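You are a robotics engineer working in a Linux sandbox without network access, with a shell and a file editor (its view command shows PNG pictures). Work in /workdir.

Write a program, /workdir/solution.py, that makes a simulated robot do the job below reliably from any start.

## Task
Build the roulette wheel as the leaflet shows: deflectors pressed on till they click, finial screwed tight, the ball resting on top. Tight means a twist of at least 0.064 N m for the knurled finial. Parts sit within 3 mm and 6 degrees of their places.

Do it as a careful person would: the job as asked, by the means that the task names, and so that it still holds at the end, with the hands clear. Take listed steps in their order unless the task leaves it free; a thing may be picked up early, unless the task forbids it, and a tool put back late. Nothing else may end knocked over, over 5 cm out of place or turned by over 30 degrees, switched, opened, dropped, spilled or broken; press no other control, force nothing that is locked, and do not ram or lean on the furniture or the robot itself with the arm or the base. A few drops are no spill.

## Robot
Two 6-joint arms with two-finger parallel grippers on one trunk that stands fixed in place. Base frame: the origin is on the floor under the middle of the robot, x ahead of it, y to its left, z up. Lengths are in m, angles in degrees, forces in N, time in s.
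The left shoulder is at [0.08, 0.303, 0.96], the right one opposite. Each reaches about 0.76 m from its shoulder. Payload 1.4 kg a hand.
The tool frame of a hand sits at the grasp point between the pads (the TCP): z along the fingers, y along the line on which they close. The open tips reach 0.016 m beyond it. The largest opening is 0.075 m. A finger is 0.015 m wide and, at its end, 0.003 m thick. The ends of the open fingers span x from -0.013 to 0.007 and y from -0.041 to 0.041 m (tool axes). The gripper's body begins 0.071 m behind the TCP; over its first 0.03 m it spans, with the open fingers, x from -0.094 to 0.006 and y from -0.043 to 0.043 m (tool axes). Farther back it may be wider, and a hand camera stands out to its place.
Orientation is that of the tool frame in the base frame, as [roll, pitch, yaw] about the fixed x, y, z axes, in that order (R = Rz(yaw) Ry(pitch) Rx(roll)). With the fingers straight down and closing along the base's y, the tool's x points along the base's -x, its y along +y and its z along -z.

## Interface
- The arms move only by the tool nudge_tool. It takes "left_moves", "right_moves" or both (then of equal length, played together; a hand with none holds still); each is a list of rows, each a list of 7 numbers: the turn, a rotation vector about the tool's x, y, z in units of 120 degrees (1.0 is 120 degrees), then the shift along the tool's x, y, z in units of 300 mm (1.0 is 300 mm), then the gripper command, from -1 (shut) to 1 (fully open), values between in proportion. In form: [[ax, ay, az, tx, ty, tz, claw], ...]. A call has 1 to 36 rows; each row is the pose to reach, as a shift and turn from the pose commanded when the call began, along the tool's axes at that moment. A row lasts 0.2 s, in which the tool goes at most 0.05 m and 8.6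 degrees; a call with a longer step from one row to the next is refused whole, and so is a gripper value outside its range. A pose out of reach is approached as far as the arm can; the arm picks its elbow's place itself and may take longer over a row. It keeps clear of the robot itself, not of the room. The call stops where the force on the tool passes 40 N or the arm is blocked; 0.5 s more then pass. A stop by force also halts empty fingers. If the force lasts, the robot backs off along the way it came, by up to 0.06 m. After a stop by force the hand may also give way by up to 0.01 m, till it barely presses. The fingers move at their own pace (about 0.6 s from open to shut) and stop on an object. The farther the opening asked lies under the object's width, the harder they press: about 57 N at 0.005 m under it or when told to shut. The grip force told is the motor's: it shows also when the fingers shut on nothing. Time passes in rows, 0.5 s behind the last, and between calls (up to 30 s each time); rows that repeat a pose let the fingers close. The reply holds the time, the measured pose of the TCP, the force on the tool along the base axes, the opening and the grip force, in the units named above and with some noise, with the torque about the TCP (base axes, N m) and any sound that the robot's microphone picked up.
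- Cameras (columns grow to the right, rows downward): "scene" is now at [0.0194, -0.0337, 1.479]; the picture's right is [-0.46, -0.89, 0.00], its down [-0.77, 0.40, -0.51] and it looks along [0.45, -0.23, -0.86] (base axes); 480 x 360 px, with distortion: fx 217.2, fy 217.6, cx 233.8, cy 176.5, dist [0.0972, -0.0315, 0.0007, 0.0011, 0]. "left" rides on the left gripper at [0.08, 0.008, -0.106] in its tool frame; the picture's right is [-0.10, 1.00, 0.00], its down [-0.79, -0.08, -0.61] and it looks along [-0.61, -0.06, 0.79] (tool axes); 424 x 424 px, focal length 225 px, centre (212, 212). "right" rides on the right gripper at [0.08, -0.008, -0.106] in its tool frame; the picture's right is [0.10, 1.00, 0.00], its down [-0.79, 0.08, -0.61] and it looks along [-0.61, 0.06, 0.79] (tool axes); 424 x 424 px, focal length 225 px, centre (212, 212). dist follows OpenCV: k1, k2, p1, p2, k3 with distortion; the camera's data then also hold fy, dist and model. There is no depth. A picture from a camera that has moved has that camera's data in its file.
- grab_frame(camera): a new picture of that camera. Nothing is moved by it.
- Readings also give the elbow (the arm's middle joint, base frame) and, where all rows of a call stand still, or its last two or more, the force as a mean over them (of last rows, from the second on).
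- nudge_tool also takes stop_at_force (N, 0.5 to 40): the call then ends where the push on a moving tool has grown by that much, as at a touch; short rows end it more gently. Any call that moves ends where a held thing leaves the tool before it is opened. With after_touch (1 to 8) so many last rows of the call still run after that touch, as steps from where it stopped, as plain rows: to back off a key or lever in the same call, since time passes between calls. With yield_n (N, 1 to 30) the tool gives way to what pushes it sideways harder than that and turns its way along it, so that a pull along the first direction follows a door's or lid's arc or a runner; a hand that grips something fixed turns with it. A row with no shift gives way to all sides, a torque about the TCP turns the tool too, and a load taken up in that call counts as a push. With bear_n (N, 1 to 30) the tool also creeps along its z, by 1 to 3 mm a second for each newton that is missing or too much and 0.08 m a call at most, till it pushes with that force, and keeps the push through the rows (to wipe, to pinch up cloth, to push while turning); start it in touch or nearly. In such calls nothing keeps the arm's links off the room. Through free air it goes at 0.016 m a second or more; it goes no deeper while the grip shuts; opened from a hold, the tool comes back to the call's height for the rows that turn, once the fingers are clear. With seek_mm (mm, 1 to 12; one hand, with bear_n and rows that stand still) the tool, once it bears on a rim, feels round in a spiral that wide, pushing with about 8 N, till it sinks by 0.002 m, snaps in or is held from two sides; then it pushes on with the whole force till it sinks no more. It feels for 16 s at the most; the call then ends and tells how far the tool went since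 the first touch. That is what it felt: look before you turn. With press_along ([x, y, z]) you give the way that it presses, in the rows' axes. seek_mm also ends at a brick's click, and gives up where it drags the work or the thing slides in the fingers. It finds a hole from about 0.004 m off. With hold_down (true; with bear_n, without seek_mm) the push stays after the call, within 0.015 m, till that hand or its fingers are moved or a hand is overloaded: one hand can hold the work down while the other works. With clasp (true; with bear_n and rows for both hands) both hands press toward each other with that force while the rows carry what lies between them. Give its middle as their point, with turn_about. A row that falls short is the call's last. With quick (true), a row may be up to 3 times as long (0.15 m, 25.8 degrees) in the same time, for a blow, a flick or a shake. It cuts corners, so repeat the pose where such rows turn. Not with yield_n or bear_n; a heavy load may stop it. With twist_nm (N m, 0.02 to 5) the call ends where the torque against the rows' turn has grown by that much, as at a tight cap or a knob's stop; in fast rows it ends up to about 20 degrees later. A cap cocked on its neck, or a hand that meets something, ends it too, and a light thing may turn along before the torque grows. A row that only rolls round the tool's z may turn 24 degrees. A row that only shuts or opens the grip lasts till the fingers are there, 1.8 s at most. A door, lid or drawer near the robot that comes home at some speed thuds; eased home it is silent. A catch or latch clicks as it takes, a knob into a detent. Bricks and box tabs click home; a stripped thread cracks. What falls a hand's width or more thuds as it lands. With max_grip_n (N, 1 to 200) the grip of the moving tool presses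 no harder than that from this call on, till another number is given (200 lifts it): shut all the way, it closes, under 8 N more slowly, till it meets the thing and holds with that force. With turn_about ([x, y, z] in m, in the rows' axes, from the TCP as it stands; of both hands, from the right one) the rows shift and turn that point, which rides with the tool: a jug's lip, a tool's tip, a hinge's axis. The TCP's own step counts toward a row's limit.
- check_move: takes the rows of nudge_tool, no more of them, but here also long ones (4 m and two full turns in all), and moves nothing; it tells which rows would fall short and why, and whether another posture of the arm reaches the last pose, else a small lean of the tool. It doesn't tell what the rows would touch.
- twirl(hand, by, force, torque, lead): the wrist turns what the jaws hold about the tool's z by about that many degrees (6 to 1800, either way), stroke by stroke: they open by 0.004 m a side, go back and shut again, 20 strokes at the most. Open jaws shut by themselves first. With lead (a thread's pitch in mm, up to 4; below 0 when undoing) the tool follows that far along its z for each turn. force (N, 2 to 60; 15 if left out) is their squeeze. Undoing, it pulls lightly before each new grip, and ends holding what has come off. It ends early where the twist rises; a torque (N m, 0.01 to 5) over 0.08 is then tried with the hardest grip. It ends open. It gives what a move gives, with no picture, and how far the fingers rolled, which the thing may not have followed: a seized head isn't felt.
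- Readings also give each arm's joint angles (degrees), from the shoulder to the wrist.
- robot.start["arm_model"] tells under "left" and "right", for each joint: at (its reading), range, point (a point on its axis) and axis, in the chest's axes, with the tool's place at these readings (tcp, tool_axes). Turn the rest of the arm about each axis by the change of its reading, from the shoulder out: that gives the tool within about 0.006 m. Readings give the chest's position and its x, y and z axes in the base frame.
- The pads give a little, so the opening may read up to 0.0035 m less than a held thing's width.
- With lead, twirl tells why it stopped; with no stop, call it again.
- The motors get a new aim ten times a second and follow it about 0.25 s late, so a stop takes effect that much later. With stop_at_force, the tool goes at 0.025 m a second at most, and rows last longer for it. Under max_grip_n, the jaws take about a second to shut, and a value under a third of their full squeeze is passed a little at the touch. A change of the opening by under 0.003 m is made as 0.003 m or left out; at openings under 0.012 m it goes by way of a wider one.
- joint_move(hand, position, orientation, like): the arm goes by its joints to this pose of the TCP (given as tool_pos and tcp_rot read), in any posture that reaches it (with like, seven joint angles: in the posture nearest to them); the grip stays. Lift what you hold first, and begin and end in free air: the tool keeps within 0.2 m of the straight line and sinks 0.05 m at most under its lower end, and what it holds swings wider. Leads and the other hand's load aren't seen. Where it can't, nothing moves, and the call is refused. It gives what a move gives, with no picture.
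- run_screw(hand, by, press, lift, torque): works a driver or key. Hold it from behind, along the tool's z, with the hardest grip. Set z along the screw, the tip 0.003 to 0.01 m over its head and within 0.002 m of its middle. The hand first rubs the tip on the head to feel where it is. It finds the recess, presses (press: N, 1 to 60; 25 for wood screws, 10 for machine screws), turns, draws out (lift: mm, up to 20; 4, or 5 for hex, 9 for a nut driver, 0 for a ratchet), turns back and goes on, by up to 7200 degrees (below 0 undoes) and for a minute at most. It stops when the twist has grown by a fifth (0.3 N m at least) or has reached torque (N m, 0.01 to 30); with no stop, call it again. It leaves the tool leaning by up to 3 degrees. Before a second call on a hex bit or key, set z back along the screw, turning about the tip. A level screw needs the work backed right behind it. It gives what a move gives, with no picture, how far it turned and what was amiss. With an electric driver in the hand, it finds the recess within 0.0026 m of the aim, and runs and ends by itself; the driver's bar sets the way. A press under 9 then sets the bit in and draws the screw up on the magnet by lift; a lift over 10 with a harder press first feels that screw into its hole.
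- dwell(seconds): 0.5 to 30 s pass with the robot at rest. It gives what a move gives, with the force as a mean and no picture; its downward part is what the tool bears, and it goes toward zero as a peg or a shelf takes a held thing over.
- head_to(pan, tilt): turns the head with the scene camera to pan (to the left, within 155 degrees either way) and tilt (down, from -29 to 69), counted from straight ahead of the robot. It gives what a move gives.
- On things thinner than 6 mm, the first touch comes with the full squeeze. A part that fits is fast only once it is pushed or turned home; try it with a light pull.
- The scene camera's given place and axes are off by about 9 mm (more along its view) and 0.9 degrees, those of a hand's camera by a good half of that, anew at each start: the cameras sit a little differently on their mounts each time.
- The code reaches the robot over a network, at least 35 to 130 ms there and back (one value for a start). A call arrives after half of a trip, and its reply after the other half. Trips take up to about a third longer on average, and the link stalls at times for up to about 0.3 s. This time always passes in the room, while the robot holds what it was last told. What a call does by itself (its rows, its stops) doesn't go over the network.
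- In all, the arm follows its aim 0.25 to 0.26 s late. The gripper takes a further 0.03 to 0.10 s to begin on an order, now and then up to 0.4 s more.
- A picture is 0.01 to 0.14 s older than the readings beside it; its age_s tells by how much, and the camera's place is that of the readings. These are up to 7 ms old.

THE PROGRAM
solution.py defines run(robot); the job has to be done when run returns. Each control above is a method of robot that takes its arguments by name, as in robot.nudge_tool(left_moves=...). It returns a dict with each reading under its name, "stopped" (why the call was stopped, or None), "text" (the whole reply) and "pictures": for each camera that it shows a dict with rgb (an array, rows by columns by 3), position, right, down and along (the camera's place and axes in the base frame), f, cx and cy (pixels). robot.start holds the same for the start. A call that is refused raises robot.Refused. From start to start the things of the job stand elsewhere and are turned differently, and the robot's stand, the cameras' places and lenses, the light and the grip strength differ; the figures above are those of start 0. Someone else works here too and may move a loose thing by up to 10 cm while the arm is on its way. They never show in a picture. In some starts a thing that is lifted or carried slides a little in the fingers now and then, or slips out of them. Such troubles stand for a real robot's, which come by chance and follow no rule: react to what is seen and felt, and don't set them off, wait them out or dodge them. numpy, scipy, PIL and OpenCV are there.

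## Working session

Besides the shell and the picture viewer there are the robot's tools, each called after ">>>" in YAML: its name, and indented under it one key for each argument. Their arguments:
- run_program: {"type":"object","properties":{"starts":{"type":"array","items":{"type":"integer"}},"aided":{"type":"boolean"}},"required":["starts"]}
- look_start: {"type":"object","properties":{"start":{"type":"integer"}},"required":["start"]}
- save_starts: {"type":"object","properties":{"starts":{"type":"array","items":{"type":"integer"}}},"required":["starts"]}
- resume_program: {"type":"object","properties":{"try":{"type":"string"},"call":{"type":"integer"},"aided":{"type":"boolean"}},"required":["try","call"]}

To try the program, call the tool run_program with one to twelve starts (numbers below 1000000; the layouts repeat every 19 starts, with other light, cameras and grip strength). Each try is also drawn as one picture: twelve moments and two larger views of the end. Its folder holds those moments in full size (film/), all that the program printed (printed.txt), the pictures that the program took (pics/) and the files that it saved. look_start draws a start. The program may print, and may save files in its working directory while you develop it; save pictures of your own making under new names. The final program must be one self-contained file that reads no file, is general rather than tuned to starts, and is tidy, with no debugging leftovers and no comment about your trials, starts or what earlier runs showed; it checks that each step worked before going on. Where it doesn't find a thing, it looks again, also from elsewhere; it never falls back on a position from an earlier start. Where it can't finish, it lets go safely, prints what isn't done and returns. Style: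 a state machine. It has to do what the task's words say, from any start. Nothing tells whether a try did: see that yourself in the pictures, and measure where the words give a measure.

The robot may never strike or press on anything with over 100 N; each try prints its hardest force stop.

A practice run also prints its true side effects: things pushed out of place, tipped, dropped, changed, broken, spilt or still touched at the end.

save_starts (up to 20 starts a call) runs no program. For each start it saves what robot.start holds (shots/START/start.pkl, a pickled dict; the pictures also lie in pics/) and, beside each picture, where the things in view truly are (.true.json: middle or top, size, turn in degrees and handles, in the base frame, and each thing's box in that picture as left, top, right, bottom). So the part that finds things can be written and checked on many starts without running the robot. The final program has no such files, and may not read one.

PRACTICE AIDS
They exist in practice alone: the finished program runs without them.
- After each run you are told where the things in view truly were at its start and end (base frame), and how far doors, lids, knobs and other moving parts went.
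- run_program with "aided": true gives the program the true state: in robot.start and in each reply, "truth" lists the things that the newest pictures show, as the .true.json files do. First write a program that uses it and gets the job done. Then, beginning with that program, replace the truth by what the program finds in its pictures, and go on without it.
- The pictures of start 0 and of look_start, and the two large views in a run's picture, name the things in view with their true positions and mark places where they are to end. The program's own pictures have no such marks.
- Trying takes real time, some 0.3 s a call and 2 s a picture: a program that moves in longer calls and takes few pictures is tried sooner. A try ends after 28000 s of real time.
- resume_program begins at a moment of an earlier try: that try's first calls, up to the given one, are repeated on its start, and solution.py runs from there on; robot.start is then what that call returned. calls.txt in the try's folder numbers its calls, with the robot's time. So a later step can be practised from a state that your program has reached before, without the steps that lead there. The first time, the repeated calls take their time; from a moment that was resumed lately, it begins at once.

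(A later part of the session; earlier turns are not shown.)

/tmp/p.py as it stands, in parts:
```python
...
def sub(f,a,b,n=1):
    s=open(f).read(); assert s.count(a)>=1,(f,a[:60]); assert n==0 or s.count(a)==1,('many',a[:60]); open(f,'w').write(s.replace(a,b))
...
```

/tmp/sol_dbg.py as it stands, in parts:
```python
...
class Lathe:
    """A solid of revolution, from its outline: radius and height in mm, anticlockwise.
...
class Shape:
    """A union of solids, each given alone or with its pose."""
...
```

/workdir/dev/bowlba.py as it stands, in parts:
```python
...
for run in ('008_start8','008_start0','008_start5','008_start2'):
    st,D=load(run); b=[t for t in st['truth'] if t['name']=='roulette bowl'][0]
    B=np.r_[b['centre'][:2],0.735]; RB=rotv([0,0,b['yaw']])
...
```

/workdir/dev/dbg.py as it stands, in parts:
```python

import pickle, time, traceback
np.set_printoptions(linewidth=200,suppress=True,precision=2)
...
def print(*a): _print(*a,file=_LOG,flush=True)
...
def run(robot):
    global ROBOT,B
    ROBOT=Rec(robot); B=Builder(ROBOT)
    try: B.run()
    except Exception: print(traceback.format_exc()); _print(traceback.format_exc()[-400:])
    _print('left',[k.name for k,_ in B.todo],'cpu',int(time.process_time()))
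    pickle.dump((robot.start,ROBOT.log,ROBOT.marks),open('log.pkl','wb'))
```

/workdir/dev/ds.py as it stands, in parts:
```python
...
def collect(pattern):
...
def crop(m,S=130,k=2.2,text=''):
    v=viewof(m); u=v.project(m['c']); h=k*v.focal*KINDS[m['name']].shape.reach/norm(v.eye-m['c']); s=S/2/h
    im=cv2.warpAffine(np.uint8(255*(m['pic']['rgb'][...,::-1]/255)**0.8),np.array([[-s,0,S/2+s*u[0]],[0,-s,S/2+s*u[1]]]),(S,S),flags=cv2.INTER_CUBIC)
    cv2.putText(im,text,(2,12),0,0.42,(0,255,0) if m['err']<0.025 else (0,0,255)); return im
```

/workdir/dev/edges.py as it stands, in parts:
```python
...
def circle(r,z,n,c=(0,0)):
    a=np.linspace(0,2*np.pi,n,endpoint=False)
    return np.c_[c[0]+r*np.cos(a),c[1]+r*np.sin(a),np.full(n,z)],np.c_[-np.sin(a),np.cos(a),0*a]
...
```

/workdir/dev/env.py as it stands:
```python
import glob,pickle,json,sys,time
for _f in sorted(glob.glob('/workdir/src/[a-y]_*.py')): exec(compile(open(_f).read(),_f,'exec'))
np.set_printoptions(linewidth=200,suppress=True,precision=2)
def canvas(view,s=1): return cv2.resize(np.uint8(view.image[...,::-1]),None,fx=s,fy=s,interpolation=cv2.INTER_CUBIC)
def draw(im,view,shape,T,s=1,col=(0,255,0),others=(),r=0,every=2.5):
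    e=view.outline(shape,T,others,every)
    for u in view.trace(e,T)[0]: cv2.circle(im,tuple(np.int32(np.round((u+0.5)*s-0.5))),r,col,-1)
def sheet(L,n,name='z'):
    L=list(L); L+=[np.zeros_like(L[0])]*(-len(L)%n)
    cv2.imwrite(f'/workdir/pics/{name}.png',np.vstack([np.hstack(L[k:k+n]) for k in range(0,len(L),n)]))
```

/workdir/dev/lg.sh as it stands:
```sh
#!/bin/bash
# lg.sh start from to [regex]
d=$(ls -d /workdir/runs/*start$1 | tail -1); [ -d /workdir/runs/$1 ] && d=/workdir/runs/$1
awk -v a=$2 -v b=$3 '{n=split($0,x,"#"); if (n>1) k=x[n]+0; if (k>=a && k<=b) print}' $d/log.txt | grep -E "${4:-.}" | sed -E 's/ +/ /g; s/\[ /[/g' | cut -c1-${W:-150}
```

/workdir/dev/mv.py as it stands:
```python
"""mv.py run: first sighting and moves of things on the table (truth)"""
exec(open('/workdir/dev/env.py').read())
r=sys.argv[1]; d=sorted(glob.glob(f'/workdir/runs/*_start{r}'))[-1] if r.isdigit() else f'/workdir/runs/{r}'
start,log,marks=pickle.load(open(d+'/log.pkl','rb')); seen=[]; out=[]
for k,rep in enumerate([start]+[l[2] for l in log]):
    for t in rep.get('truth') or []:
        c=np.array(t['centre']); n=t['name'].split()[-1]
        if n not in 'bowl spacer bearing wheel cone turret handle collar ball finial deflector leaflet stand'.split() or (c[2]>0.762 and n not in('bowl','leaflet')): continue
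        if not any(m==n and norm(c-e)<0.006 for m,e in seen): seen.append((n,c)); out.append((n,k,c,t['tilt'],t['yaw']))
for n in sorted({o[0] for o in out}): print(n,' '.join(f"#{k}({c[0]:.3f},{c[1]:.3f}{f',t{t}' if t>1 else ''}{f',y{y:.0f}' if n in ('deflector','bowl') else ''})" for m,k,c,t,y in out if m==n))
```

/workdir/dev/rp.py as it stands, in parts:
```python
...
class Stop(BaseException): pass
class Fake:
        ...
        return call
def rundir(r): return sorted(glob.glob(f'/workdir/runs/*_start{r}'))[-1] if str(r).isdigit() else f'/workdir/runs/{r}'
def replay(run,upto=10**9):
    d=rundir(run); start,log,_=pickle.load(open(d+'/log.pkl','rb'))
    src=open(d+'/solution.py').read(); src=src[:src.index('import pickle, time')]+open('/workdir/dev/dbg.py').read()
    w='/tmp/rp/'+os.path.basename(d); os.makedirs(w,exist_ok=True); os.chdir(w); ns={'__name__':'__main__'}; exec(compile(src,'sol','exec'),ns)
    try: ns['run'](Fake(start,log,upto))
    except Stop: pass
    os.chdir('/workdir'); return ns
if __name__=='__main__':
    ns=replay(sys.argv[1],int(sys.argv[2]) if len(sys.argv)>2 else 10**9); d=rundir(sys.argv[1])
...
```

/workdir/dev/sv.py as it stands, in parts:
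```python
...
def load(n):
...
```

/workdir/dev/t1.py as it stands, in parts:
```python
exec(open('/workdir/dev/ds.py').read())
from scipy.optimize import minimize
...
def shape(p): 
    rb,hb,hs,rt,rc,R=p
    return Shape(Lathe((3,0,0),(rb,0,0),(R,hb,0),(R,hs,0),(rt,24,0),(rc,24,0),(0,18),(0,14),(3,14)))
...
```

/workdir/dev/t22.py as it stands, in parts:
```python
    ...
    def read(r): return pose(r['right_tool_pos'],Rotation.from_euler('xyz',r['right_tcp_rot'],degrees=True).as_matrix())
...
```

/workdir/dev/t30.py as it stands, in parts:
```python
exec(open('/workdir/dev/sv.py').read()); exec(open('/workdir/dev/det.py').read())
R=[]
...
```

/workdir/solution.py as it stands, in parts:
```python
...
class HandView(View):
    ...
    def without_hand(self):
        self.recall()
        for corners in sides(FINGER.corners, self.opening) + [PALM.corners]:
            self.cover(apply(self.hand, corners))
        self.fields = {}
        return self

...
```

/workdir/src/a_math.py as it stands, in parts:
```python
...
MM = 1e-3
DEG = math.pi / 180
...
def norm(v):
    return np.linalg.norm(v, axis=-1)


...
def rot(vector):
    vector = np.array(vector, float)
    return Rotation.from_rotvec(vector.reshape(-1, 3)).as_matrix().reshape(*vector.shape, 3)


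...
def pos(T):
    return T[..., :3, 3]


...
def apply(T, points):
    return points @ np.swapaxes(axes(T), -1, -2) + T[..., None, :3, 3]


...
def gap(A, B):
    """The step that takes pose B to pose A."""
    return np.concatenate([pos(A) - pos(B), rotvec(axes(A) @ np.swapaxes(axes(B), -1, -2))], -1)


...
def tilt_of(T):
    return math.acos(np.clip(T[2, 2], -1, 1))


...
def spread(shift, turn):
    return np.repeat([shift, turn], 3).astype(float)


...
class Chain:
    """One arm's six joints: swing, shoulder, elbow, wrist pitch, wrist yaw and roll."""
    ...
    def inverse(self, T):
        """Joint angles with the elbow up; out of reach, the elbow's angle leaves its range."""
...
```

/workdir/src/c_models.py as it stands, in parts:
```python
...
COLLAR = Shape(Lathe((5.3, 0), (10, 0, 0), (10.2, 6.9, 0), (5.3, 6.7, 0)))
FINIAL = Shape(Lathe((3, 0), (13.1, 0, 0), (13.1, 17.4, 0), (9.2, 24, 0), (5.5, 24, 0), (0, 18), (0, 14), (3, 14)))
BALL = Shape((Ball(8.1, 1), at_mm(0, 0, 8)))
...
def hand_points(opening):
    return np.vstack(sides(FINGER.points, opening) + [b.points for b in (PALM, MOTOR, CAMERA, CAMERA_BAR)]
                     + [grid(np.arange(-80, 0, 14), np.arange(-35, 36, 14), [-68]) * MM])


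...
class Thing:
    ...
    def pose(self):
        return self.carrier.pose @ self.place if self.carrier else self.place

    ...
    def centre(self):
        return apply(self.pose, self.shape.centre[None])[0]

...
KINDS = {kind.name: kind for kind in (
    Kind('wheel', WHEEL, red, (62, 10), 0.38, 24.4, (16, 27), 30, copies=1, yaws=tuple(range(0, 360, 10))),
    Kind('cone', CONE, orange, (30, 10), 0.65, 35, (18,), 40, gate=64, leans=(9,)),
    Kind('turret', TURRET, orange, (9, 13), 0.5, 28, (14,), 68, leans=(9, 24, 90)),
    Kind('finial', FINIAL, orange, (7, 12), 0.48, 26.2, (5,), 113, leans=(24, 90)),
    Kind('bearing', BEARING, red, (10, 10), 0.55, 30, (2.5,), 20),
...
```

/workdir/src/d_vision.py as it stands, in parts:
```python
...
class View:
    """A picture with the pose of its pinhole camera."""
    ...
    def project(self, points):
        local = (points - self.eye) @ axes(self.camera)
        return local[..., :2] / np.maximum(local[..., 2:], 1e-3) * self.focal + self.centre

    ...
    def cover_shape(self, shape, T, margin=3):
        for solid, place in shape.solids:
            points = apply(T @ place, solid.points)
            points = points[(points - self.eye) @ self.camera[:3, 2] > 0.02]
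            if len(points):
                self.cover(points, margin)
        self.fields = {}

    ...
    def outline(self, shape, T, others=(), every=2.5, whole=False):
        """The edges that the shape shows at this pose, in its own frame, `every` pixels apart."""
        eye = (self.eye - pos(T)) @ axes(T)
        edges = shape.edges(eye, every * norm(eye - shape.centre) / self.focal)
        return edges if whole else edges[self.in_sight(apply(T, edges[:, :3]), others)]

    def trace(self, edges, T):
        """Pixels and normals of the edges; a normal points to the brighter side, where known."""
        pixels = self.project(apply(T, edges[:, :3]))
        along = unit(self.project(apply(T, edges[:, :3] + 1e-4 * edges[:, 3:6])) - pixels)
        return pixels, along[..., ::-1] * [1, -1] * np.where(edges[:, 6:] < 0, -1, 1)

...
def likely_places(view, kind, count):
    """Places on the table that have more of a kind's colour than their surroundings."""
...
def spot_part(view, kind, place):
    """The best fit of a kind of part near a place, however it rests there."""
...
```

```bash
cd /workdir; cat > dev/t2.py <<'E'
exec(open('/workdir/dev/env.py').read())
start,log,_=pickle.load(open(f'runs/{sys.argv[1]}/log.pkl','rb'))
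def rd(r): return pose(r['right_tool_pos'],Rotation.from_euler('xyz',r['right_tcp_rot'],degrees=True).as_matrix())
C=rd(start); last=np.zeros(6)
for k,(n,kw,r,_) in enumerate(log,1):
    if n=='nudge_tool' and 'right_moves' in kw and 'refused' not in r:
        row=np.array(kw['right_moves'][-1]); C=C@pose(row[3:6]*.3,rot(row[:3]*120*DEG))
        if r['stopped']: C=rd(r)
        g=gap(C,rd(r))/spread(MM,DEG)
        if k%60==0 or (k>=int(sys.argv[2]) and len(kw['right_moves'])>8): print(k,len(kw['right_moves']),g,[l[:150] for l in r['text'].split('\n') if ':' not in l[:40] and l.strip()])
E
python3 dev/t2.py 036_start5 630 | cut -c1-250 | head -50
```

```text
60 1 [-5.6   2.58 -0.64  0.32  0.7   0.78] ["right joints allow a turn about the tool's z of: [100.0, -140.0]"]
180 8 [-2.76  4.32  5.24 -0.1   0.27  0.9 ] ["right joints allow a turn about the tool's z of: [120.0, -120.0]"]
240 7 [-21.46 -25.19 -18.85  -0.17   1.59  -1.8 ] ["right joints allow a turn about the tool's z of: [150.0, -90.0]"]
300 1 [-43.22 -13.13  -3.03  -0.46   1.27  -1.89] ["right joints allow a turn about the tool's z of: [120.0, -120.0]"]
420 5 [-37.   -13.54  -8.31  -0.23   1.3   -2.47] ["right joints allow a turn about the tool's z of: [30.0, -220.0]"]
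480 8 [-33.58  -4.41  -3.29  -1.13   2.34  -0.96] ["right joints allow a turn about the tool's z of: [120.0, -130.0]"]
600 6 [-35.52  -7.75 -23.67  -0.78   3.18  -0.69] ["right joints allow a turn about the tool's z of: [120.0, -120.0]"]
633 16 [-28.88  -5.05   6.69  -1.55   2.04  -0.15] ["right joints allow a turn about the tool's z of: [10.0, -230.0]"]
635 29 [-32.45  -4.71  -5.57  -1.13   2.75  -0.75] ["right joints allow a turn about the tool's z of: [230.0, -10.0]"]
640 30 [-31.84 -13.59  -1.95  -3.26   2.24  -1.26] ["right joints allow a turn about the tool's z of: [10.0, -230.0]"]
642 29 [-33.19  -5.38  -5.55  -1.17   2.94  -0.49] ["right joints allow a turn about the tool's z of: [230.0, -10.0]"]
645 29 [-32.02 -13.55  -2.48  -3.07   2.35  -1.1 ] ["right joints allow a turn about the tool's z of: [10.0, -230.0]"]
647 29 [-33.24  -5.28  -5.91  -1.33   2.95  -0.43] ["right joints allow a turn about the tool's z of: [230.0, -10.0]"]
650 29 [-32.05 -13.8   -2.72  -3.13   2.64  -1.56] ["right joints allow a turn about the tool's z of: [10.0, -230.0]"]
652 29 [-33.37  -5.17  -5.35  -1.27   2.95  -0.38] ["right joints allow a turn about the tool's z of: [230.0, -10.0]"]
654 29 [-32.13 -12.92  -3.59  -2.85   2.53  -1.22] ["right joints allow a turn about the tool's z of: [10.0, -230.0]"]
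656 29 [-33.89  -4.46  -5.28  -1.15   2.87  -0.39] ["right joints allow a turn about the tool's z of: [230.0, -10.0]"]
658 29 [-32.77 -12.19  -3.97  -2.79   2.65  -1.15] ["right joints allow a turn about the tool's z of: [10.0, -230.0]"]
660 29 [-32.77  -5.28  -5.87  -1.23   2.97  -0.47] ["right joints allow a turn about the tool's z of: [230.0, -10.0]"]
663 29 [-31.89 -13.2   -1.39  -2.97   2.4   -1.02] ["right joints allow a turn about the tool's z of: [10.0, -230.0]"]
665 30 [-32.97  -5.08  -5.78  -1.19   2.63  -0.49] ["right joints allow a turn about the tool's z of: [230.0, -10.0]"]
667 29 [-32.02 -12.24  -3.52  -2.59   2.67  -1.04] ["right joints allow a turn about the tool's z of: [10.0, -230.0]"]
669 29 [-33.5   -5.64  -5.66  -1.36   3.02  -0.68] ["right joints allow a turn about the tool's z of: [230.0, -10.0]"]
672 29 [-32.81 -13.67  -3.49  -2.94   2.6   -1.38] ["right joints allow a turn about the tool's z of: [10.0, -230.0]"]
674 29 [-33.67  -5.59  -6.21  -1.3    3.01  -0.69] ["right joints allow a turn about the tool's z of: [230.0, -10.0]"]
676 29 [-32.59 -13.37  -4.37  -2.93   2.48  -1.22] ["right joints allow a turn about the tool's z of: [10.0, -230.0]"]
678 29 [-33.94  -5.2   -5.73  -1.25   2.97  -0.39] ["right joints allow a turn about the tool's z of: [230.0, -10.0]"]
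680 29 [-32.92 -12.99  -3.73  -3.01   2.54  -1.02] ["right joints allow a turn about the tool's z of: [10.0, -230.0]"]
682 29 [-34.43  -5.27  -5.97  -1.22   2.86  -1.05] ["right joints allow a turn about the tool's z of: [230.0, -10.0]"]
684 30 [-33.35 -13.23  -4.37  -2.89   2.89  -1.41] ["right joints allow a turn about the tool's z of: [10.0, -230.0]"]
686 29 [-33.74  -5.59  -5.89  -1.15   2.96  -0.55] ["right joints allow a turn about the tool's z of: [230.0, -10.0]"]
689 29 [0. 0. 0. 0. 0. 0.] ["right joints allow a turn about the tool's z of: [170.0, -70.0]"]
691 11 [-5.79 17.31  2.09  3.84  1.2   0.34] ["right joints allow a turn about the tool's z of: [230.0, -10.0]"]
698 22 [-4.51 -0.69 -1.84  0.29  0.16 -1.38] ["right joints allow a turn about the tool's z of: [120.0, -120.0]"]
708 10 [-2.12 -0.17  1.97 -0.03 -0.18 -0.35] ["right joints allow a turn about the tool's z of: [170.0, -70.0]"]
710 17 [-4.71 -0.82 -0.77  0.35  0.23 -1.07] ["right joints allow a turn about the tool's z of: [70.0, -170.0]"]
712 10 [-3.01  1.35  1.61  0.15 -0.14 -0.44] ["right joints allow a turn about the tool's z of: [120.0, -120.0]"]
718 17 [ 2.37  1.75  2.68  0.26 -0.39 -0.53] ["right joints allow a turn about the tool's z of: [120.0, -120.0]"]
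720 16 [-3.85  0.97  2.07  0.12 -0.25 -1.02] ["right joints allow a turn about the tool's z of: [120.0, -120.0]"]
723 20 [ 4.06 -0.2   0.05  0.03 -0.17 -0.75] ["right joints allow a turn about the tool's z of: [120.0, -120.0]"]
725 10 [ 0.03 -2.82 -0.74 -0.14  0.15 -0.97] ["right joints allow a turn about the tool's z of: [100.0, -140.0]"]
727 13 [ 0.4   4.04  0.65  0.33 -0.08 -0.22] ["right joints allow a turn about the tool's z of: [120.0, -130.0]"]
729 24 [-5.36 -2.22 -1.1   0.18 -0.04 -0.85] ["right joints allow a turn about the tool's z of: [120.0, -120.0]"]
731 13 [-2.    3.4   0.87  0.22  0.08 -0.57] ["right joints allow a turn about the tool's z of: [120.0, -130.0]"]
733 12 [-7.51 -0.27 -1.77  0.2   0.05 -1.02] ["right joints allow a turn about the tool's z of: [120.0, -120.0]"]
735 15 [-2.25 -0.4  -0.45  0.11  0.23 -0.62] ["right joints allow a turn about the tool's z of: [120.0, -120.0]"]
739 14 [ 4.69  1.55 -0.66 -0.07  0.05 -0.56] ["right joints allow a turn about the tool's z of: [120.0, -120.0]"]
741 23 [-2.92  0.05  1.45  0.06 -0.34 -1.02] ["right joints allow a turn about the tool's z of: [120.0, -120.0]"]
743 16 [-9.28  1.34 -3.12  0.08 -0.01 -1.08] ["right joints allow a turn about the tool's z of: [120.0, -120.0]"]
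747 30 [ 0.46  0.85  3.43  0.11  0.03 -0.63] ["right joints allow a turn about the tool's z of: [120.0, -120.0]"]
```

```bash
cd /workdir; cat > dev/t2.py <<'E'
exec(open('/workdir/dev/env.py').read())
import re,collections
cnt=collections.Counter()
for d in sorted(glob.glob('runs/03[3-6]*')):
  try: start,log,_=pickle.load(open(d+'/log.pkl','rb'))
  except Exception: continue
  for k,(n,kw,r,_) in enumerate(log,1):
    if n=='nudge_tool' and 'refused' not in r:
        for l in r['text'].split('\n'):
            if l.strip() and not re.match(r'(clock|left_|right_|chest|head pan|(left|right) joints allow|heard|truth)',l):
                key=re.sub(r'[-\d.]+','N',l)[:200]
                if not cnt[key] or 'start5' in d and '036' in d: print(d,k,l[:300])
                cnt[key]+=1
for k,v in cnt.items(): print(v,k[:100])
E
python3 dev/t2.py | head -50
```

```text
runs/034_start15 1 right hand out of reach, approached as far as the arm can: row 5 (row 5: joint 4 at its end (1 is at the shoulder); short by 0.004 m and 0.0 degrees)
runs/034_start15 3 left hand out of reach, approached as far as the arm can: row 4 (row 4: joint 4 at its end (1 is at the shoulder); short by 0.005 m and 0.0 degrees)
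runs/035_start5 311 right hand out of reach, approached as far as the arm can: row 18 (row 18: the arm would meet the robot's body; short by 0.008 m and 1.0 degrees)
runs/036_start0 80 stopped in row 7 (right hand): the held thing left the tool; the commanded pose is now the measured one
runs/036_start14 615 stopped in row 3 (right hand): the torque grew by the amount asked; the commanded pose is now the measured one
runs/036_start5 1 right hand out of reach, approached as far as the arm can: row 1 (row 1: joint 4 at its end (1 is at the shoulder); short by 0.005 m and 0.0 degrees)
runs/036_start5 3 left hand out of reach, approached as far as the arm can: row 4 (row 4: joint 4 at its end (1 is at the shoulder); short by 0.005 m and 0.0 degrees)
runs/036_start5 32 right hand out of reach, approached as far as the arm can: row 14 (row 14: the arm would meet the robot's body; short by 0.008 m and 1.0 degrees)
runs/036_start5 184 right hand out of reach, approached as far as the arm can: row 18 (row 18: the arm would meet the robot's body; short by 0.003 m and 0.0 degrees)
runs/036_start5 213 right hand out of reach, approached as far as the arm can: row 14 (row 14: the arm would meet the robot's body; short by 0.012 m and 1.0 degrees)
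runs/036_start5 338 right hand out of reach, approached as far as the arm can: row 1 (row 1: the arm would meet the robot's body; short by 0.008 m and 0.0 degrees)
runs/036_start5 432 right hand out of reach, approached as far as the arm can: row 12 (row 12: joint 4 at its end (1 is at the shoulder); short by 0.006 m and 1.0 degrees)
runs/036_start5 689 stopped in row 9 (right hand): the torque grew by the amount asked; the commanded pose is now the measured one
14 right hand out of reach, approached as far as the arm can: row N (row N: joint N at its end (N is at
13 left hand out of reach, approached as far as the arm can: row N (row N: joint N at its end (N is at 
8 right hand out of reach, approached as far as the arm can: row N (row N: the arm would meet the robo
1 stopped in row N (right hand): the held thing left the tool; the commanded pose is now the measured 
4 stopped in row N (right hand): the torque grew by the amount asked; the commanded pose is now the me
```

```bash
cd /workdir; cat > dev/t2.py <<'E'
exec(open('/workdir/dev/env.py').read())
import re,collections
for d in sorted(glob.glob('runs/0[23]*')):
  try: start,log,_=pickle.load(open(d+'/log.pkl','rb'))
  except Exception: continue
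  for k,(n,kw,r,_) in enumerate([l[:4] if len(l)>3 else (*l,None) for l in log],1):
    if n=='nudge_tool' and 'refused' not in r and 'out of reach' in r['text'] and k>4:
        l=[l for l in r['text'].split('\n') if 'out of reach' in l][0]; side=l.split()[0]
        T=pose(r[side+'_tool_pos'],Rotation.from_euler('xyz',r[side+'_tcp_rot'],degrees=True).as_matrix())
        ch=Chain([0.06,0.3 if side=='left' else -0.3,0.96]); P=apply(T,hand_points(r[side+'_gripper_width'])); j=norm(P[:,:2]).argmin()
        print(d[5:],k,len(kw[side+'_moves']),side[0],l.split('(',1)[1][:8],l.split(':')[2][:22],l.split('short by')[1][:7],(ch.inverse(T)/DEG).round(),pos(T).round(2),P[j].round(3))
E
python3 dev/t2.py | head -50; grep -n "short" src/*.py | head
```

```text
031_start4 37 16 r row 16:   the arm would meet th  0.004  [ -4. -11. 135.  58.   1.   1.] [ 0.21 -0.31  0.89] [ 0.13 -0.28  1.  ]
032_start13 191 14 l row 13:   joint 4 at its end (1  0.007  [-53.  56.  36.  88.  -2.  70.] [ 0.37 -0.06  0.92] [ 0.28 -0.11  0.98]
032_start15 113 20 r row 15:   joint 4 at its end (1  0.01 m [24. 56. 36. 74.  1. -2.] [ 0.51 -0.1   0.91] [ 0.4  -0.13  1.03]
032_start15 114 8 r row 5: t  the arm can't take th  0.026  [24. 73. 32. 66.  0. -1.] [ 0.53 -0.08  0.79] [ 0.42 -0.11  0.91]
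032_start15 115 22 r row 15:   joint 4 at its end (1  0.011  [24. 53. 37. 75.  1. -2.] [ 0.51 -0.1   0.93] [ 0.39 -0.13  1.04]
032_start15 116 8 r row 4: j  joint 4 at its end (1  0.02 m [24. 69. 27. 69.  1. -2.] [ 0.55 -0.08  0.85] [ 0.43 -0.11  0.96]
032_start3 278 5 r row 3: t  the arm would meet th  0.016  [ -0. -20. 163.  -4.  -3.   8.] [ 0.31 -0.3   0.84] [ 0.15 -0.26  0.89]
032_start8 228 14 r row 13:   the arm would meet th  0.004  [-17. -10. 136.  55.  -0.   0.] [ 0.21 -0.35  0.88] [ 0.13 -0.3   1.  ]
032_start8 251 5 r row 5: t  the arm can't take th  0.005  [  9.  79.  17.  83. -11. -94.] [ 0.6  -0.29  0.82] [ 0.53 -0.19  0.9 ]
032_start8 278 1 r row 1: j  joint 6 at its end (1  0.004  [   5.   72.   42.   66.    1. -118.] [ 0.6  -0.29  0.76] [ 0.51 -0.23  0.82]
032_start8 280 1 r row 1: j  joint 6 at its end (1  0.004  [   5.   72.   42.   66.    1. -118.] [ 0.6  -0.29  0.76] [ 0.51 -0.23  0.82]
032_start8 284 1 r row 1: j  joint 6 at its end (1  0.011  [   5.   71.   43.   66.    1. -118.] [ 0.6  -0.29  0.76] [ 0.51 -0.23  0.82]
032_start8 286 1 r row 1: j  joint 6 at its end (1  0.004  [   5.   72.   42.   66.    1. -118.] [ 0.6  -0.28  0.76] [ 0.51 -0.23  0.82]
032_start8 288 1 r row 1: j  joint 6 at its end (1  0.009  [   5.   71.   44.   65.    1. -118.] [ 0.6  -0.28  0.76] [ 0.51 -0.23  0.81]
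032_start8 933 23 r row 20:   joint 4 at its end (1  0.011  [-38. -35. 109.  87.  -2.   0.] [ 0.15 -0.38  1.06] [ 0.07 -0.28  1.16]
032_start9 39 15 r row 15:   the arm would meet th  0.007  [ -5. -10. 137.  54.  -2.   2.] [ 0.22 -0.32  0.88] [ 0.13 -0.28  1.02]
032_start9 274 7 r row 1: t  the arm is stretched;  0.011  [-63.  74.  14.  36.  -2.   1.] [ 0.37 -0.92  0.93] [ 0.31 -0.76  0.92]
032_start9 311 19 r row 5: t  the arm is stretched;  0.031  [-59.  70.  19.  42. -10.   7.] [ 0.38 -0.88  0.93] [ 0.31 -0.72  0.94]
035_start5 311 18 r row 18:   the arm would meet th  0.008  [  3. -12. 136.  56.  -0.   3.] [ 0.22 -0.29  0.89] [ 0.13 -0.27  1.03]
035_start5 355 11 r row 11:   the arm would meet th  0.005  [-11. -11. 137.  55.  -0.   3.] [ 0.21 -0.33  0.88] [ 0.13 -0.28  1.  ]
036_start11 41 9 r row 8: t  the arm would meet th  0.005  [-17. -15. 135.  58.   0.  -0.] [ 0.21 -0.35  0.9 ] [ 0.13 -0.29  1.04]
036_start5 32 14 r row 14:   the arm would meet th  0.008  [ 10. -11. 135.  57.  -1.   3.] [ 0.21 -0.27  0.89] [ 0.12 -0.26  1.03]
036_start5 184 19 r row 18:   the arm would meet th  0.003  [ -9. -10. 136.  55.  -1.   4.] [ 0.22 -0.33  0.88] [ 0.14 -0.28  1.02]
036_start5 213 15 r row 14:   the arm would meet th  0.012  [ 13. -10. 137.  53.  -1.   3.] [ 0.22 -0.27  0.88] [ 0.12 -0.26  1.02]
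036_start5 338 1 r row 1: t  the arm would meet th  0.008  [ -3. -13. 160.  -2.  -3.   3.] [ 0.31 -0.32  0.82] [ 0.15 -0.28  0.88]
036_start5 432 13 r row 12:   joint 4 at its end (1  0.006  [34. 56. 36. 87. -1. -2.] [ 0.43 -0.05  0.92] [ 0.34 -0.09  1.06]
036_start8 242 13 r row 13:   the arm would meet th  0.008  [-18.  -9. 136.  55.  -0.  -1.] [ 0.21 -0.35  0.88] [ 0.13 -0.3   0.99]
src/f_bench.py:67:        short = norm(pos(goal) - pos(arm.pose)) < 0.08
src/f_bench.py:68:        if is_free(first, last, min(near_start, near_goal) if short else margin):
```

```bash
cd /workdir; cat runs/036_start14/printed.txt | head; ls runs/036_start14/film | tail -4; tail -3 runs/036_start14/calls.txt | cut -c1-200; python3 - <<'E'
import pickle,glob
for d in ['036_start14','032_start3','031_start4','032_start16']:
    try: log=pickle.load(open(f'runs/{d}/log.pkl','rb'))[1]
    except Exception as e: print(d,e); continue
    T=[l[2].get('truth') for l in log if l[2].get('truth')][-1]
    print(d,[(t['name'].split()[-1][:5],t['centre'],t['yaw'],t['tilt']) for t in T if t['name'].split()[-1] in('bowl','wheel','handle','finial','ball')])
E
```

```text
left [] cpu 135
08_708s.png
09_876s.png
10_1029s.png
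11_1155s.png
715 1151.3 s nudge_tool
716 1151.4 s grab_frame
717 1155.0 s nudge_tool
036_start14 [('bowl', [0.429, -0.33, 0.797], -89.0, 0), ('wheel', [0.429, -0.329, 0.782], -90.0, 0), ('handl', [0.429, -0.33, 0.834], -90.0, 0), ('ball', [0.429, -0.33, 0.878], -63.0, 24), ('finia', [0.429, -0.33, 0.86], 124.0, 0)]
032_start3 [('bowl', [0.367, -0.317, 0.797], -92.0, 0), ('wheel', [0.367, -0.317, 0.782], -93.0, 0), ('handl', [0.368, -0.317, 0.834], -91.0, 0), ('ball', [0.367, -0.317, 0.878], -74.0, 0), ('finia', [0.367, -0.317, 0.86], 70.0, 0)]
031_start4 [('bowl', [0.363, -0.339, 0.797], -93.0, 0), ('wheel', [0.363, -0.338, 0.782], -95.0, 0), ('handl', [0.364, -0.339, 0.834], 87.0, 0), ('ball', [0.363, -0.339, 0.878], -49.0, 16), ('finia', [0.363, -0.339, 0.86], -75.0, 0)]
032_start16 [Errno 2] No such file or directory: 'runs/032_start16/log.pkl'
```

```bash
cd /workdir; python3 dev/mv.py 8 | cut -c1-220; W=140 dev/lg.sh 8 0 420 'try|found|STATE SU|carry|block|grip|down|:' | grep -v '^found' | cut -c1-130 | head -90
```

```text
ball #0(0.374,-0.513)
bearing #0(0.322,-0.503)
bowl #0(0.425,-0.330,y-90)
collar #0(0.551,-0.038)
cone #0(0.364,-0.064)
deflector #0(0.548,-0.084,y-164) #0(0.507,0.007,y-85) #8(0.590,-0.201,y108) #17(0.595,-0.291,y126) #159(0.306,-0.150,y177) #160(0.306,-0.150,y178) #356(0.396,-0.567,t3,y132) #358(0.397,-0.570,t3,y131)
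finial #0(0.464,-0.119) #332(0.270,-0.546,t28)
handle #0(0.482,0.142)
leaflet #0(0.738,-0.345)
spacer #0(0.314,-0.624) #425(0.425,-0.330)
stand #0(0.374,-0.513)
turret #0(0.505,0.145,t28)
wheel #0(0.526,-0.684)
STATE SURVEY 13 23.20 cpu 2 #14
try wheel 0.81 [0.53 -0.69 0.75] 0.09 [True, True] #44
try cone 1.34 [0.37 -0.06 0.75] 0.04 [True, True] #44
try turret 0.83 [0.15 -0.52 0.75] 95.83 [] #44
try turret 0.55 [0.27 -0.82 0.75] 89.24 [False] #46
try finial 0.97 [0.16 -0.52 0.75] 95.62 [] #48
try bearing 1.13 [0.33 -0.5 0.74] 0.00 [] #50
try collar 1.31 [0.56 -0.04 0.74] 0.00 [True, True] #52
try ball 1.63 [0.38 -0.51 0.75] 0.00 [] #52
try spacer 1.40 [0.32 -0.62 0.74] 0.00 [True] #54
try cross 0.57 [0.49 0.15 0.74] 0.05 [True] #56
try deflector 0.79 [0.51 0.01 0.74] 0.00 [True] #59
try deflector 0.74 [0.55 -0.08 0.74] 0.01 [True, True] #61
try deflector 0.69 [0.6 -0.2 0.74] 0.01 [True, True, True] #61
try deflector 0.56 [0.34 -0.66 0.74] 0.00 [] #61
try deflector 0.61 [0.36 0.07 0.74] 0.00 [False] #65
try deflector 0.41 [0.48 -0.12 0.74] 0.00 [False] #69
try deflector 0.51 [0.28 0.05 0.74] 0.00 [False] #71
carry deflector 1.55 right 17.00 seat [0.1 0. 0.05] #73
carry deflector 1.55 right 17.00 seat [0.1 0. 0.05] #75
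gripped 11.40 56.00 [-0.41 0.28 -0.82 -0.05 -0.1 0.11] #85
carry deflector 2.32 right 25.00 seat [-0.1 0. 0.05] #108
carry deflector 2.31 right 25.00 seat [-0.1 0. 0.05] #111
gripped 11.40 56.60 [-0.88 1.2 -0.29 -0.27 0.15 -0.09] #124
carry deflector 4.36 right 21.00 table [0.4 -0.6 0.73] #140
carry deflector 4.36 right 21.00 table [0.31 -0.15 0.73] #143
gripped 13.70 55.70 [-0.74 -0.16 -1.66 -0.01 0.04 0.08] #153
down [0.76 0.36 -0.02 -0.21 -0.05 0.09] [-2.3 -0.6 8.1] #160
down [0.98 0.19 -0.21 0.15 0.08 0.07] [-4.5 -1.9 14.9] #161
carry deflector 1.48 right 1.00 seat [-0. -0.1 0.05] #164
carry deflector 1.48 right 1.00 seat [-0. -0.1 0.05] #166
gripped 11.40 56.10 [0.08 -0.82 -0.58 -0.08 -0.25 -0.1 ] #178
STATE SURVEY 10 358.60 cpu 97 #194
try turret 0.56 [0.47 -0.12 0.75] 0.07 [True, False, False] #225
try deflector 0.44 [0.48 -0.11 0.74] 0.01 [True, False, False] #229
STATE SURVEY 10 438.60 cpu 120 #231
try turret 0.58 [0.47 -0.12 0.74] 8.85 [False, True, False] #261
try deflector 0.91 [0.6 -0.29 0.74] 0.00 [] #264
carry turret 1.25 right 1.00 table [0.25 -0.42 0.73] #267
carry turret 1.25 right 1.00 table [0.27 -0.58 0.73] #269
PICK: the turret does not show under the hand
carry turret inf None None table None #273
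carry turret 1.36 right -3.00 table [0.25 -0.52 0.73] #275
PICK: the turret does not show under the hand
carry turret inf None None table None #279
carry turret 1.57 right -3.00 table [0.21 -0.54 0.73] #281
gripped 25.10 55.60 [-0.2 0.82 -0.59 0.21 -0.17 -0.1 ] #292
blocked [20.27 3.44 3.17] [0.6 0.3 4.4] #299
SET_DOWN: something is in the way of the right hand
carry turret 0.95 right -3.00 table [0.22 -0.55 0.73] #300
blocked [20.01 4.46 4.24] [-2.8 0.5 8.1] #305
SET_DOWN: something is in the way of the right hand
carry turret 0.95 right -3.00 table [0.21 -0.55 0.73] #306
blocked [20.22 3.4 3.27] [0.9 -0.2 7.8] #311
SET_DOWN: something is in the way of the right hand
carry turret 0.96 right -3.00 table [0.24 -0.52 0.73] #312
blocked [20.82 3.72 3.67] [1. -0.8 8.9] #317
SET_DOWN: something is in the way of the right hand
carry turret 0.96 right -3.00 table [0.27 -0.55 0.73] #318
down [1.17 -1.22 14. -0.19 -0.21 -0.11] [0. 1.4 21. ] #329
carry deflector 6.24 right 13.00 table [0.46 -0.1 0.73] #332
carry deflector 6.23 right 13.00 table [0.4 -0.57 0.73] #334
gripped 13.70 55.90 [-0.04 -0.3 0.58 -0.04 -0.17 0.08] #351
down [-0.13 -0.2 0.41 -0.07 -0.47 -0.18] [-1.5 0.5 2.4] #358
carry deflector 2.11 right 1.00 seat [0. 0.1 0.05] #361
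carry deflector 2.11 right 1.00 seat [0. 0.1 0.05] #363
gripped 11.40 56.20 [-1. -2.38 -0.76 0.38 0.02 0.1 ] #373
carry spacer 0.28 right 5.00 seat [0. 0. 0.01] #395
carry spacer 0.28 right 5.00 seat [0. 0. 0.01] #398
gripped 20.10 56.50 [-0.05 0.19 0.05 0.07 -0.07 0.05] #408
```

```bash
cd /workdir; W=140 dev/lg.sh 8 40 72 'found|see (finial|turret)' | cut -c1-130 | head -30; python3 dev/ov.py 8 0 46@ 50@ 59@; cp pics/z.png pics/z1.png;  python3 dev/ov.py 8 45 50:finial 59:cross@ 59:cross; python3 - <<'E'
import cv2,numpy as np
cv2.imwrite('/workdir/pics/z.png',np.vstack([cv2.imread('/workdir/pics/z1.png'),cv2.imread('/workdir/pics/z.png')]))
E
```

```text
found wheel 0.81 [0.53 -0.69 0.75] 0.09 #44
found cone 1.34 [0.37 -0.06 0.75] 0.04 #44
see turret 0.53 150 34.28 [-4.91 1.42 -4.22 0.06 -5.14 -1.34] #46
see turret 0.24 103 16.14 [1.7 -15.24 -4.14 1.02 -0.26 -4.21] #48
see finial 0.50 98 23.27 [-5.6 -4.48 -8.24 0.02 -3.71 -2.07] #50
found finial 0.97 [0.15 -0.53 0.74] 92.93 #50
found bearing 1.13 [0.33 -0.5 0.74] 0.01 #52
found collar 1.31 [0.56 -0.04 0.74] 0.00 #52
found ball 1.63 [0.38 -0.51 0.75] 0.00 #54
found spacer 1.40 [0.32 -0.62 0.74] 0.00 #56
found cross 0.57 [0.49 0.15 0.74] 0.04 #59
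found deflector 0.79 [0.51 0.01 0.74] 0.01 #61
found deflector 0.74 [0.55 -0.08 0.74] 0.01 #61
found deflector 0.69 [0.6 -0.2 0.74] 0.01 #61
```

View /workdir/pics/z.png

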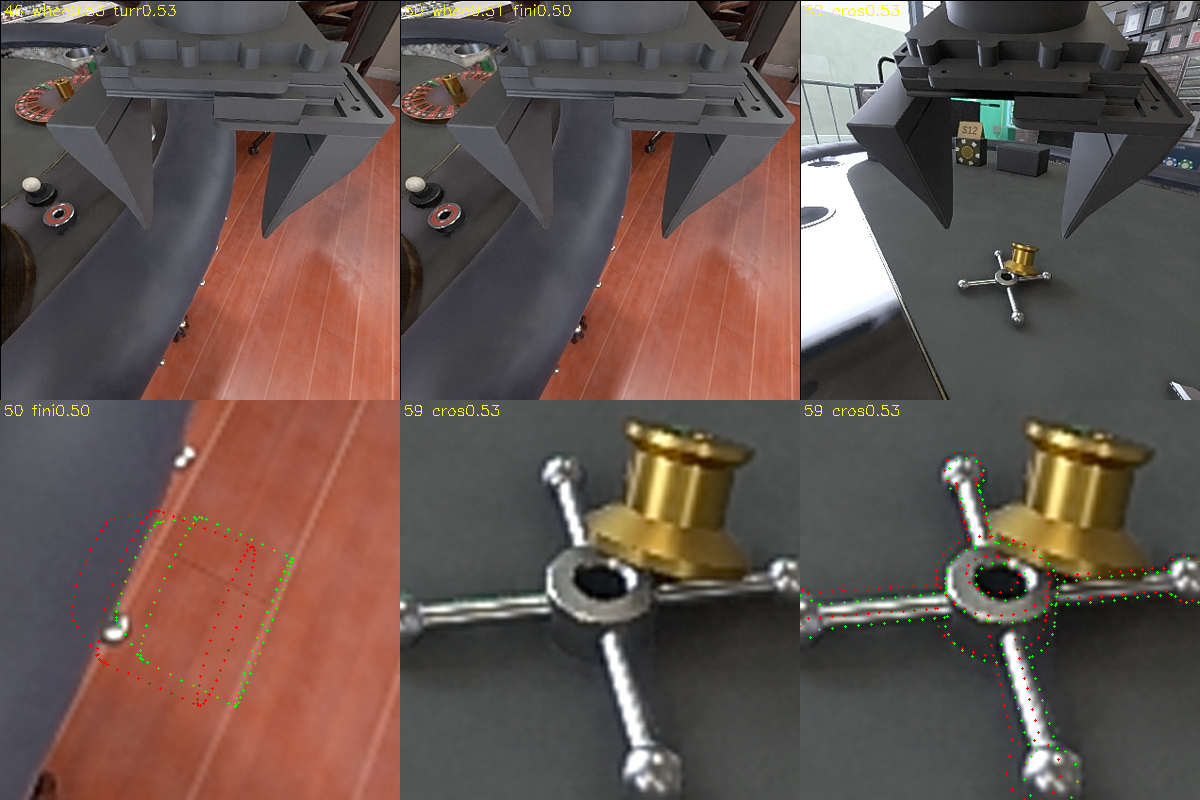

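```bash
cd /workdir; ls -d runs/03[3-6]* | tr '\n' ' '; cat > dev/mkset.py <<'E'
"""mkset.py glob...: survey views (with calibrated cameras) and truth in my frame -> /workdir/dev/sets/run.pkl"""
exec(open('/workdir/dev/rp.py').read().split("if __name__")[0])
import numpy as np
os.makedirs('/workdir/dev/sets',exist_ok=True)
for d in [d for g in sys.argv[1:] for d in sorted(glob.glob('/workdir/runs/'+g))]:
    name=os.path.basename(d)
    if not os.path.exists(d+'/log.pkl') or os.path.exists(f'/workdir/dev/sets/{name}.pkl'): continue
    start,log,_=pickle.load(open(d+'/log.pkl','rb'))
    src=open(d+'/solution.py').read(); src=src[:src.index('import pickle, time')]+open('/workdir/dev/dbg.py').read()
    os.makedirs('/tmp/rp/s',exist_ok=True); os.chdir('/tmp/rp/s'); ns={'__name__':'__main__'}; exec(compile(src,'sol','exec'),ns)
    scan=ns['Bench'].scan; out={}
    def sc(self,*a):
        out['views']=scan(self,*a); out['B']=self; raise Stop()
    ns['Bench'].scan=sc
    try: ns['run'](Fake(start,log,10**9))
    except Stop: pass
    if 'views' not in out: print(name,'failed'); continue
    B=out['B']; V=[]; truth={}
    for v in out['views']:
        v.without_hand(); V.append(dict(rgb=np.uint8(v.image),camera=v.camera,f=v.focal,c=v.centre,open=v.open,call=v.call))
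    for n,kw,r,_ in log[:V[-1]['call']]:
        for t in r.get('truth') or []: truth[(t['name'],tuple(np.round(t['centre'],2)) if 'defl' in t['name'] else 0)]=t
    bw=truth[('roulette bowl',0)]; off=(B.bowl.pose[:3,3]-bw['centre'])*[1,1,0]
    pickle.dump(dict(views=V,truth=[dict(t,centre=np.array(t['centre'])+off) for t in truth.values()],bowl=B.bowl.pose,leaflet=B.leaflet.pose),open(f'/workdir/dev/sets/{name}.pkl','wb'))
    print(name,len(V),off.round(3),flush=True)
E
(OMP_NUM_THREADS=1 python3 dev/mkset.py '036*' '035*' > /tmp/a.txt 2>&1 & OMP_NUM_THREADS=1 python3 dev/mkset.py '034*' '033*' > /tmp/b.txt 2>&1; wait); cat /tmp/a.txt /tmp/b.txt | tail -40
```

```text
runs/033_start8 runs/034_start15 runs/035_start0 runs/035_start1 runs/035_start12 runs/035_start14 runs/035_start18 runs/035_start5 runs/036_start0 runs/036_start11 runs/036_start14 runs/036_start15 runs/036_start5 runs/036_start8 036_start0 16 [-0.01  0.   -0.  ]
036_start11 13 [-0. -0. -0.]
036_start14 15 [-0.02 -0.01 -0.  ]
036_start15 11 [-0.02  0.   -0.  ]
036_start5 12 [ 0. -0. -0.]
036_start8 14 [ 0.01  0.   -0.  ]
035_start0 17 [-0.01  0.   -0.  ]
035_start1 15 [ 0.  0. -0.]
035_start12 13 [-0.01 -0.   -0.  ]
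035_start14 13 [-0.02 -0.01 -0.  ]
035_start18 14 [-0.01 -0.   -0.  ]
035_start5 12 [ 0. -0. -0.]
034_start15 11 [-0.03  0.   -0.  ]
```

```bash
cd /workdir; cat > dev/det.py <<'E'
"""det.py 'glob' kinds: best true / false sightings in the survey sets"""
exec(open('/workdir/dev/env.py').read())
import os
def load(f):
    S=pickle.load(open(f,'rb')); V=[]
    for v in S['views']:
        w=View(v['rgb'],v['camera'],v['f'],v['c']); w.open=v['open'].copy(); w.call=v['call']; V.append(w)
    return S,V
def label(S,c):
    t=min((t for t in S['truth'] if t['name'].split()[-1] not in ('stand','bowl','leaflet')),key=lambda t:norm((t['centre']-c)[:2])); n=t['name'].split()[-1]
    return ({'handle':'cross'}.get(n,n),t['tilt']) if norm((t['centre']-c)[:2])<0.025 else ('-',0)
if __name__=='__main__':
  L=[]
  for f in sorted(glob.glob(f'/workdir/dev/sets/{sys.argv[1]}.pkl')):
    S,V=load(f); out=[]
    for kind in KINDS.values():
        if kind.name not in sys.argv[2].split(',')+['wheel','cone']: continue
        G=[(v,spot_part(v,kind,p)) for v in V for p in likely_places(v,kind,8 if kind.paint is jagged else 3)]
        G=[(v,g,apply(g.pose,kind.shape.centre[None])[0]) for v,g in G]; G.sort(key=lambda g:-g[1].score)
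        G=[(v,g,c,*label(S,c)) for v,g,c in G]
        good=[g for g in G if g[3]==kind.name]; bad=[g for g in G if g[3]!=kind.name]
        if kind.name in sys.argv[2]: out.append(f"{kind.name[:4]} "+' '.join(f"{g[1].score:.2f}"+(f"t{tilt_of(g[1].pose)/DEG:.0f}/{g[4]}" if g[4] or tilt_of(g[1].pose)>.06 else '') for g in good[:3])+' | '+' '.join(f"{g[3][:3]}{g[1].score:.2f}t{tilt_of(g[1].pose)/DEG:.0f}" for g in bad[:2]))
        if good and kind.name in('wheel','cone'):
            for v in V: v.cover_shape(kind.shape,good[0][1].pose,6)
    print(os.path.basename(f)[:-4].ljust(12),' || '.join(out),flush=True)
E
python3 - <<'E'
import sys; sys.path.insert(0,'/workdir/dev')
from p import *
sub('src/c_models.py',"""FINIAL = Shape(Lathe((3, 0), (13.1, 0, 0), (13.1, 17.4, 0), (9.2, 24, 0), (5.5, 24, 0), (0, 18), (0, 14), (3, 14)))""",
"""FINIAL = Shape(Lathe((3, 0, 0), (8.8, 0, 0), (13.05, 2.4, 0), (13.05, 18.3, 0), (9, 24, 0), (5.6, 24, 0), (0, 18),
                     (0, 14), (3, 14)))""")
E
cat dev/p.py; time OMP_NUM_THREADS=1 python3 dev/det.py '036*' turret,finial
```

```text
import re
def sub(f,a,b,n=1):
    s=open(f).read(); assert s.count(a)>=1,(f,a[:60]); assert n==0 or s.count(a)==1,('many',a[:60]); open(f,'w').write(s.replace(a,b))
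def between(f,a,b,new):
    s=open(f).read(); i=s.index(a); j=s.index(b,i+1) if b else len(s); open(f,'w').write(s[:i]+new+s[j:])
036_start0   turr 1.11 1.10 1.07 | fin0.53t26 fin0.47t1 || fini 1.03 0.83 0.75 | -0.87t83 tur0.85t32
036_start11  turr 0.93t21/20 0.91t23/20 0.76t20/20 | -0.51t92 -0.50t86 || fini 0.92 0.85 0.51 | -0.67t28 -0.55t27
036_start14  turr 1.25 1.03 1.02 | -0.56t96 -0.52t95 || fini 0.79 0.79 0.72 | tur0.86t30 tur0.74t15
036_start15  turr 1.20 1.20 1.16 | fin0.51t22 -0.43t87 || fini 0.62t89/90 0.47t1/90 | tur0.71t10 -0.64t26
036_start5   turr 0.89 | -0.61t29 -0.56t89 || fini 0.66 0.65 0.50t90/0 | tur0.88t28 -0.57t21
036_start8   turr 0.39t29/28 0.39t29/28 0.35t30/28 | -0.80t96 -0.55t89 || fini 0.90 0.69 0.52 | -0.90t96 -0.59t27
real	0m52.692s
user	0m52.121s
sys	0m2.455s
```

```bash
cd /workdir; cat > dev/t3.py <<'E'
exec(open('/workdir/dev/det.py').read().split("if __name__")[0])
L=[]
def tile(v,kind,g,text):
    c=apply(g.pose,kind.shape.centre[None])[0]; u=v.project(c); h=1.8*v.focal*kind.shape.reach/norm(v.eye-c); S=200; sc=S/2/h
    A=np.array([[-sc,0,S/2+sc*u[0]],[0,-sc,S/2+sc*u[1]]])
    im=cv2.warpAffine(np.uint8(255*(v.image[...,::-1]/255)**0.8),A,(S,S),flags=cv2.INTER_CUBIC)
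    for w in v.trace(v.outline(kind.shape,g.pose),g.pose)[0]@A[:,:2].T+A[:,2]: cv2.circle(im,tuple(np.int32(np.round(w))),1,(255,0,0),-1)
    cv2.putText(im,text+f' {c[0]:.2f},{c[1]:.2f}',(2,12),0,0.42,(0,255,255)); return im
for a in sys.argv[1:]:
    r,name=a.split(':'); S,V=load(f'/workdir/dev/sets/{r}.pkl'); kind=KINDS[name]
    G=[(v,spot_part(v,kind,p)) for v in V for p in likely_places(v,kind,3)]; G.sort(key=lambda g:-g[1].score)
    G=[(v,g,label(S,apply(g.pose,kind.shape.centre[None])[0])[0]) for v,g in G]
    row=[tile(v,kind,g,f'{l[:3]} {g.score:.2f}') for v,g,l in [g for g in G if g[2]==name][:4]+[g for g in G if g[2] not in(name,'cone','wheel')][:4]]
    L+=row+[np.zeros_like(row[0])]*(8-len(row))
sheet(L,8)
E
OMP_NUM_THREADS=1 python3 dev/t3.py 036_start8:turret 036_start5:finial 036_start11:finial 036_start15:finial
```

```text
(no output)
```

View /workdir/pics/z.png

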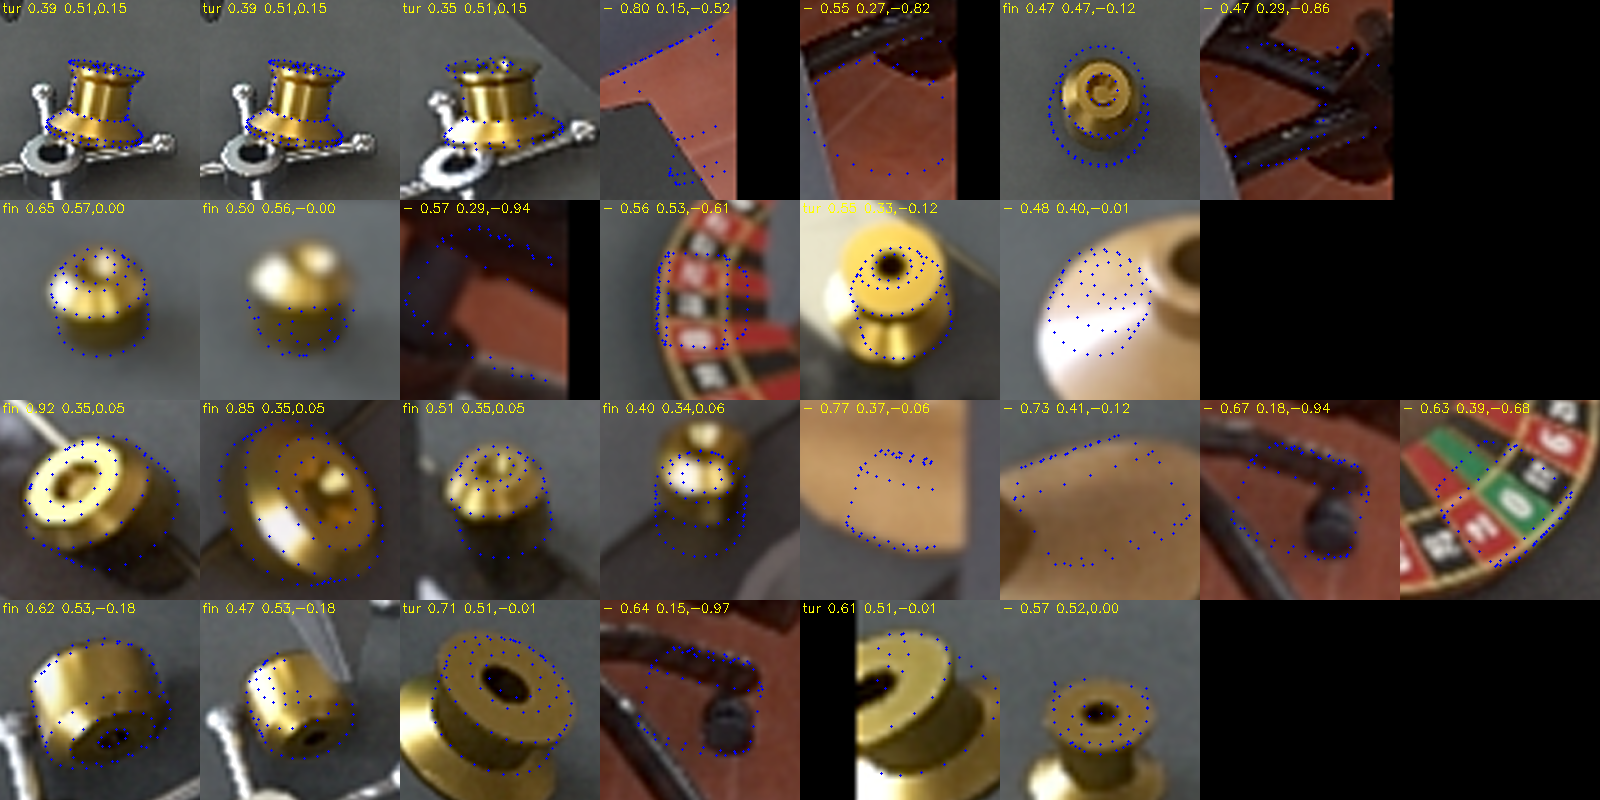

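```bash
cd /workdir; cat > dev/t4.py <<'E'
exec(open('/workdir/dev/ds.py').read())
def brass(image):
    r,g,b=np.moveaxis(image,-1,0)
    return np.clip(np.minimum(g-b-0.8*(r-g),3*(r-g)+0.5*(g-b))/(r+15)/0.12-0.4,0,1)
M=[m for g in ('036*','035*') for m in collect(g) if m['name'] in('finial','turret') and m['err']<0.03]
rng=np.random.default_rng(0); L=[]
for k in rng.permutation(len(M))[:32]:
    m=M[k]; a=crop(m,100,1.8); p=dict(m['pic']); p['rgb']=np.uint8(np.repeat(255*brass(np.float32(p['rgb']))[...,None],3,2)); L+=[a,crop(dict(m,pic=p),100,1.8)]
sheet(L,16)
E
python3 dev/t4.py
```

```text
(no output)
```

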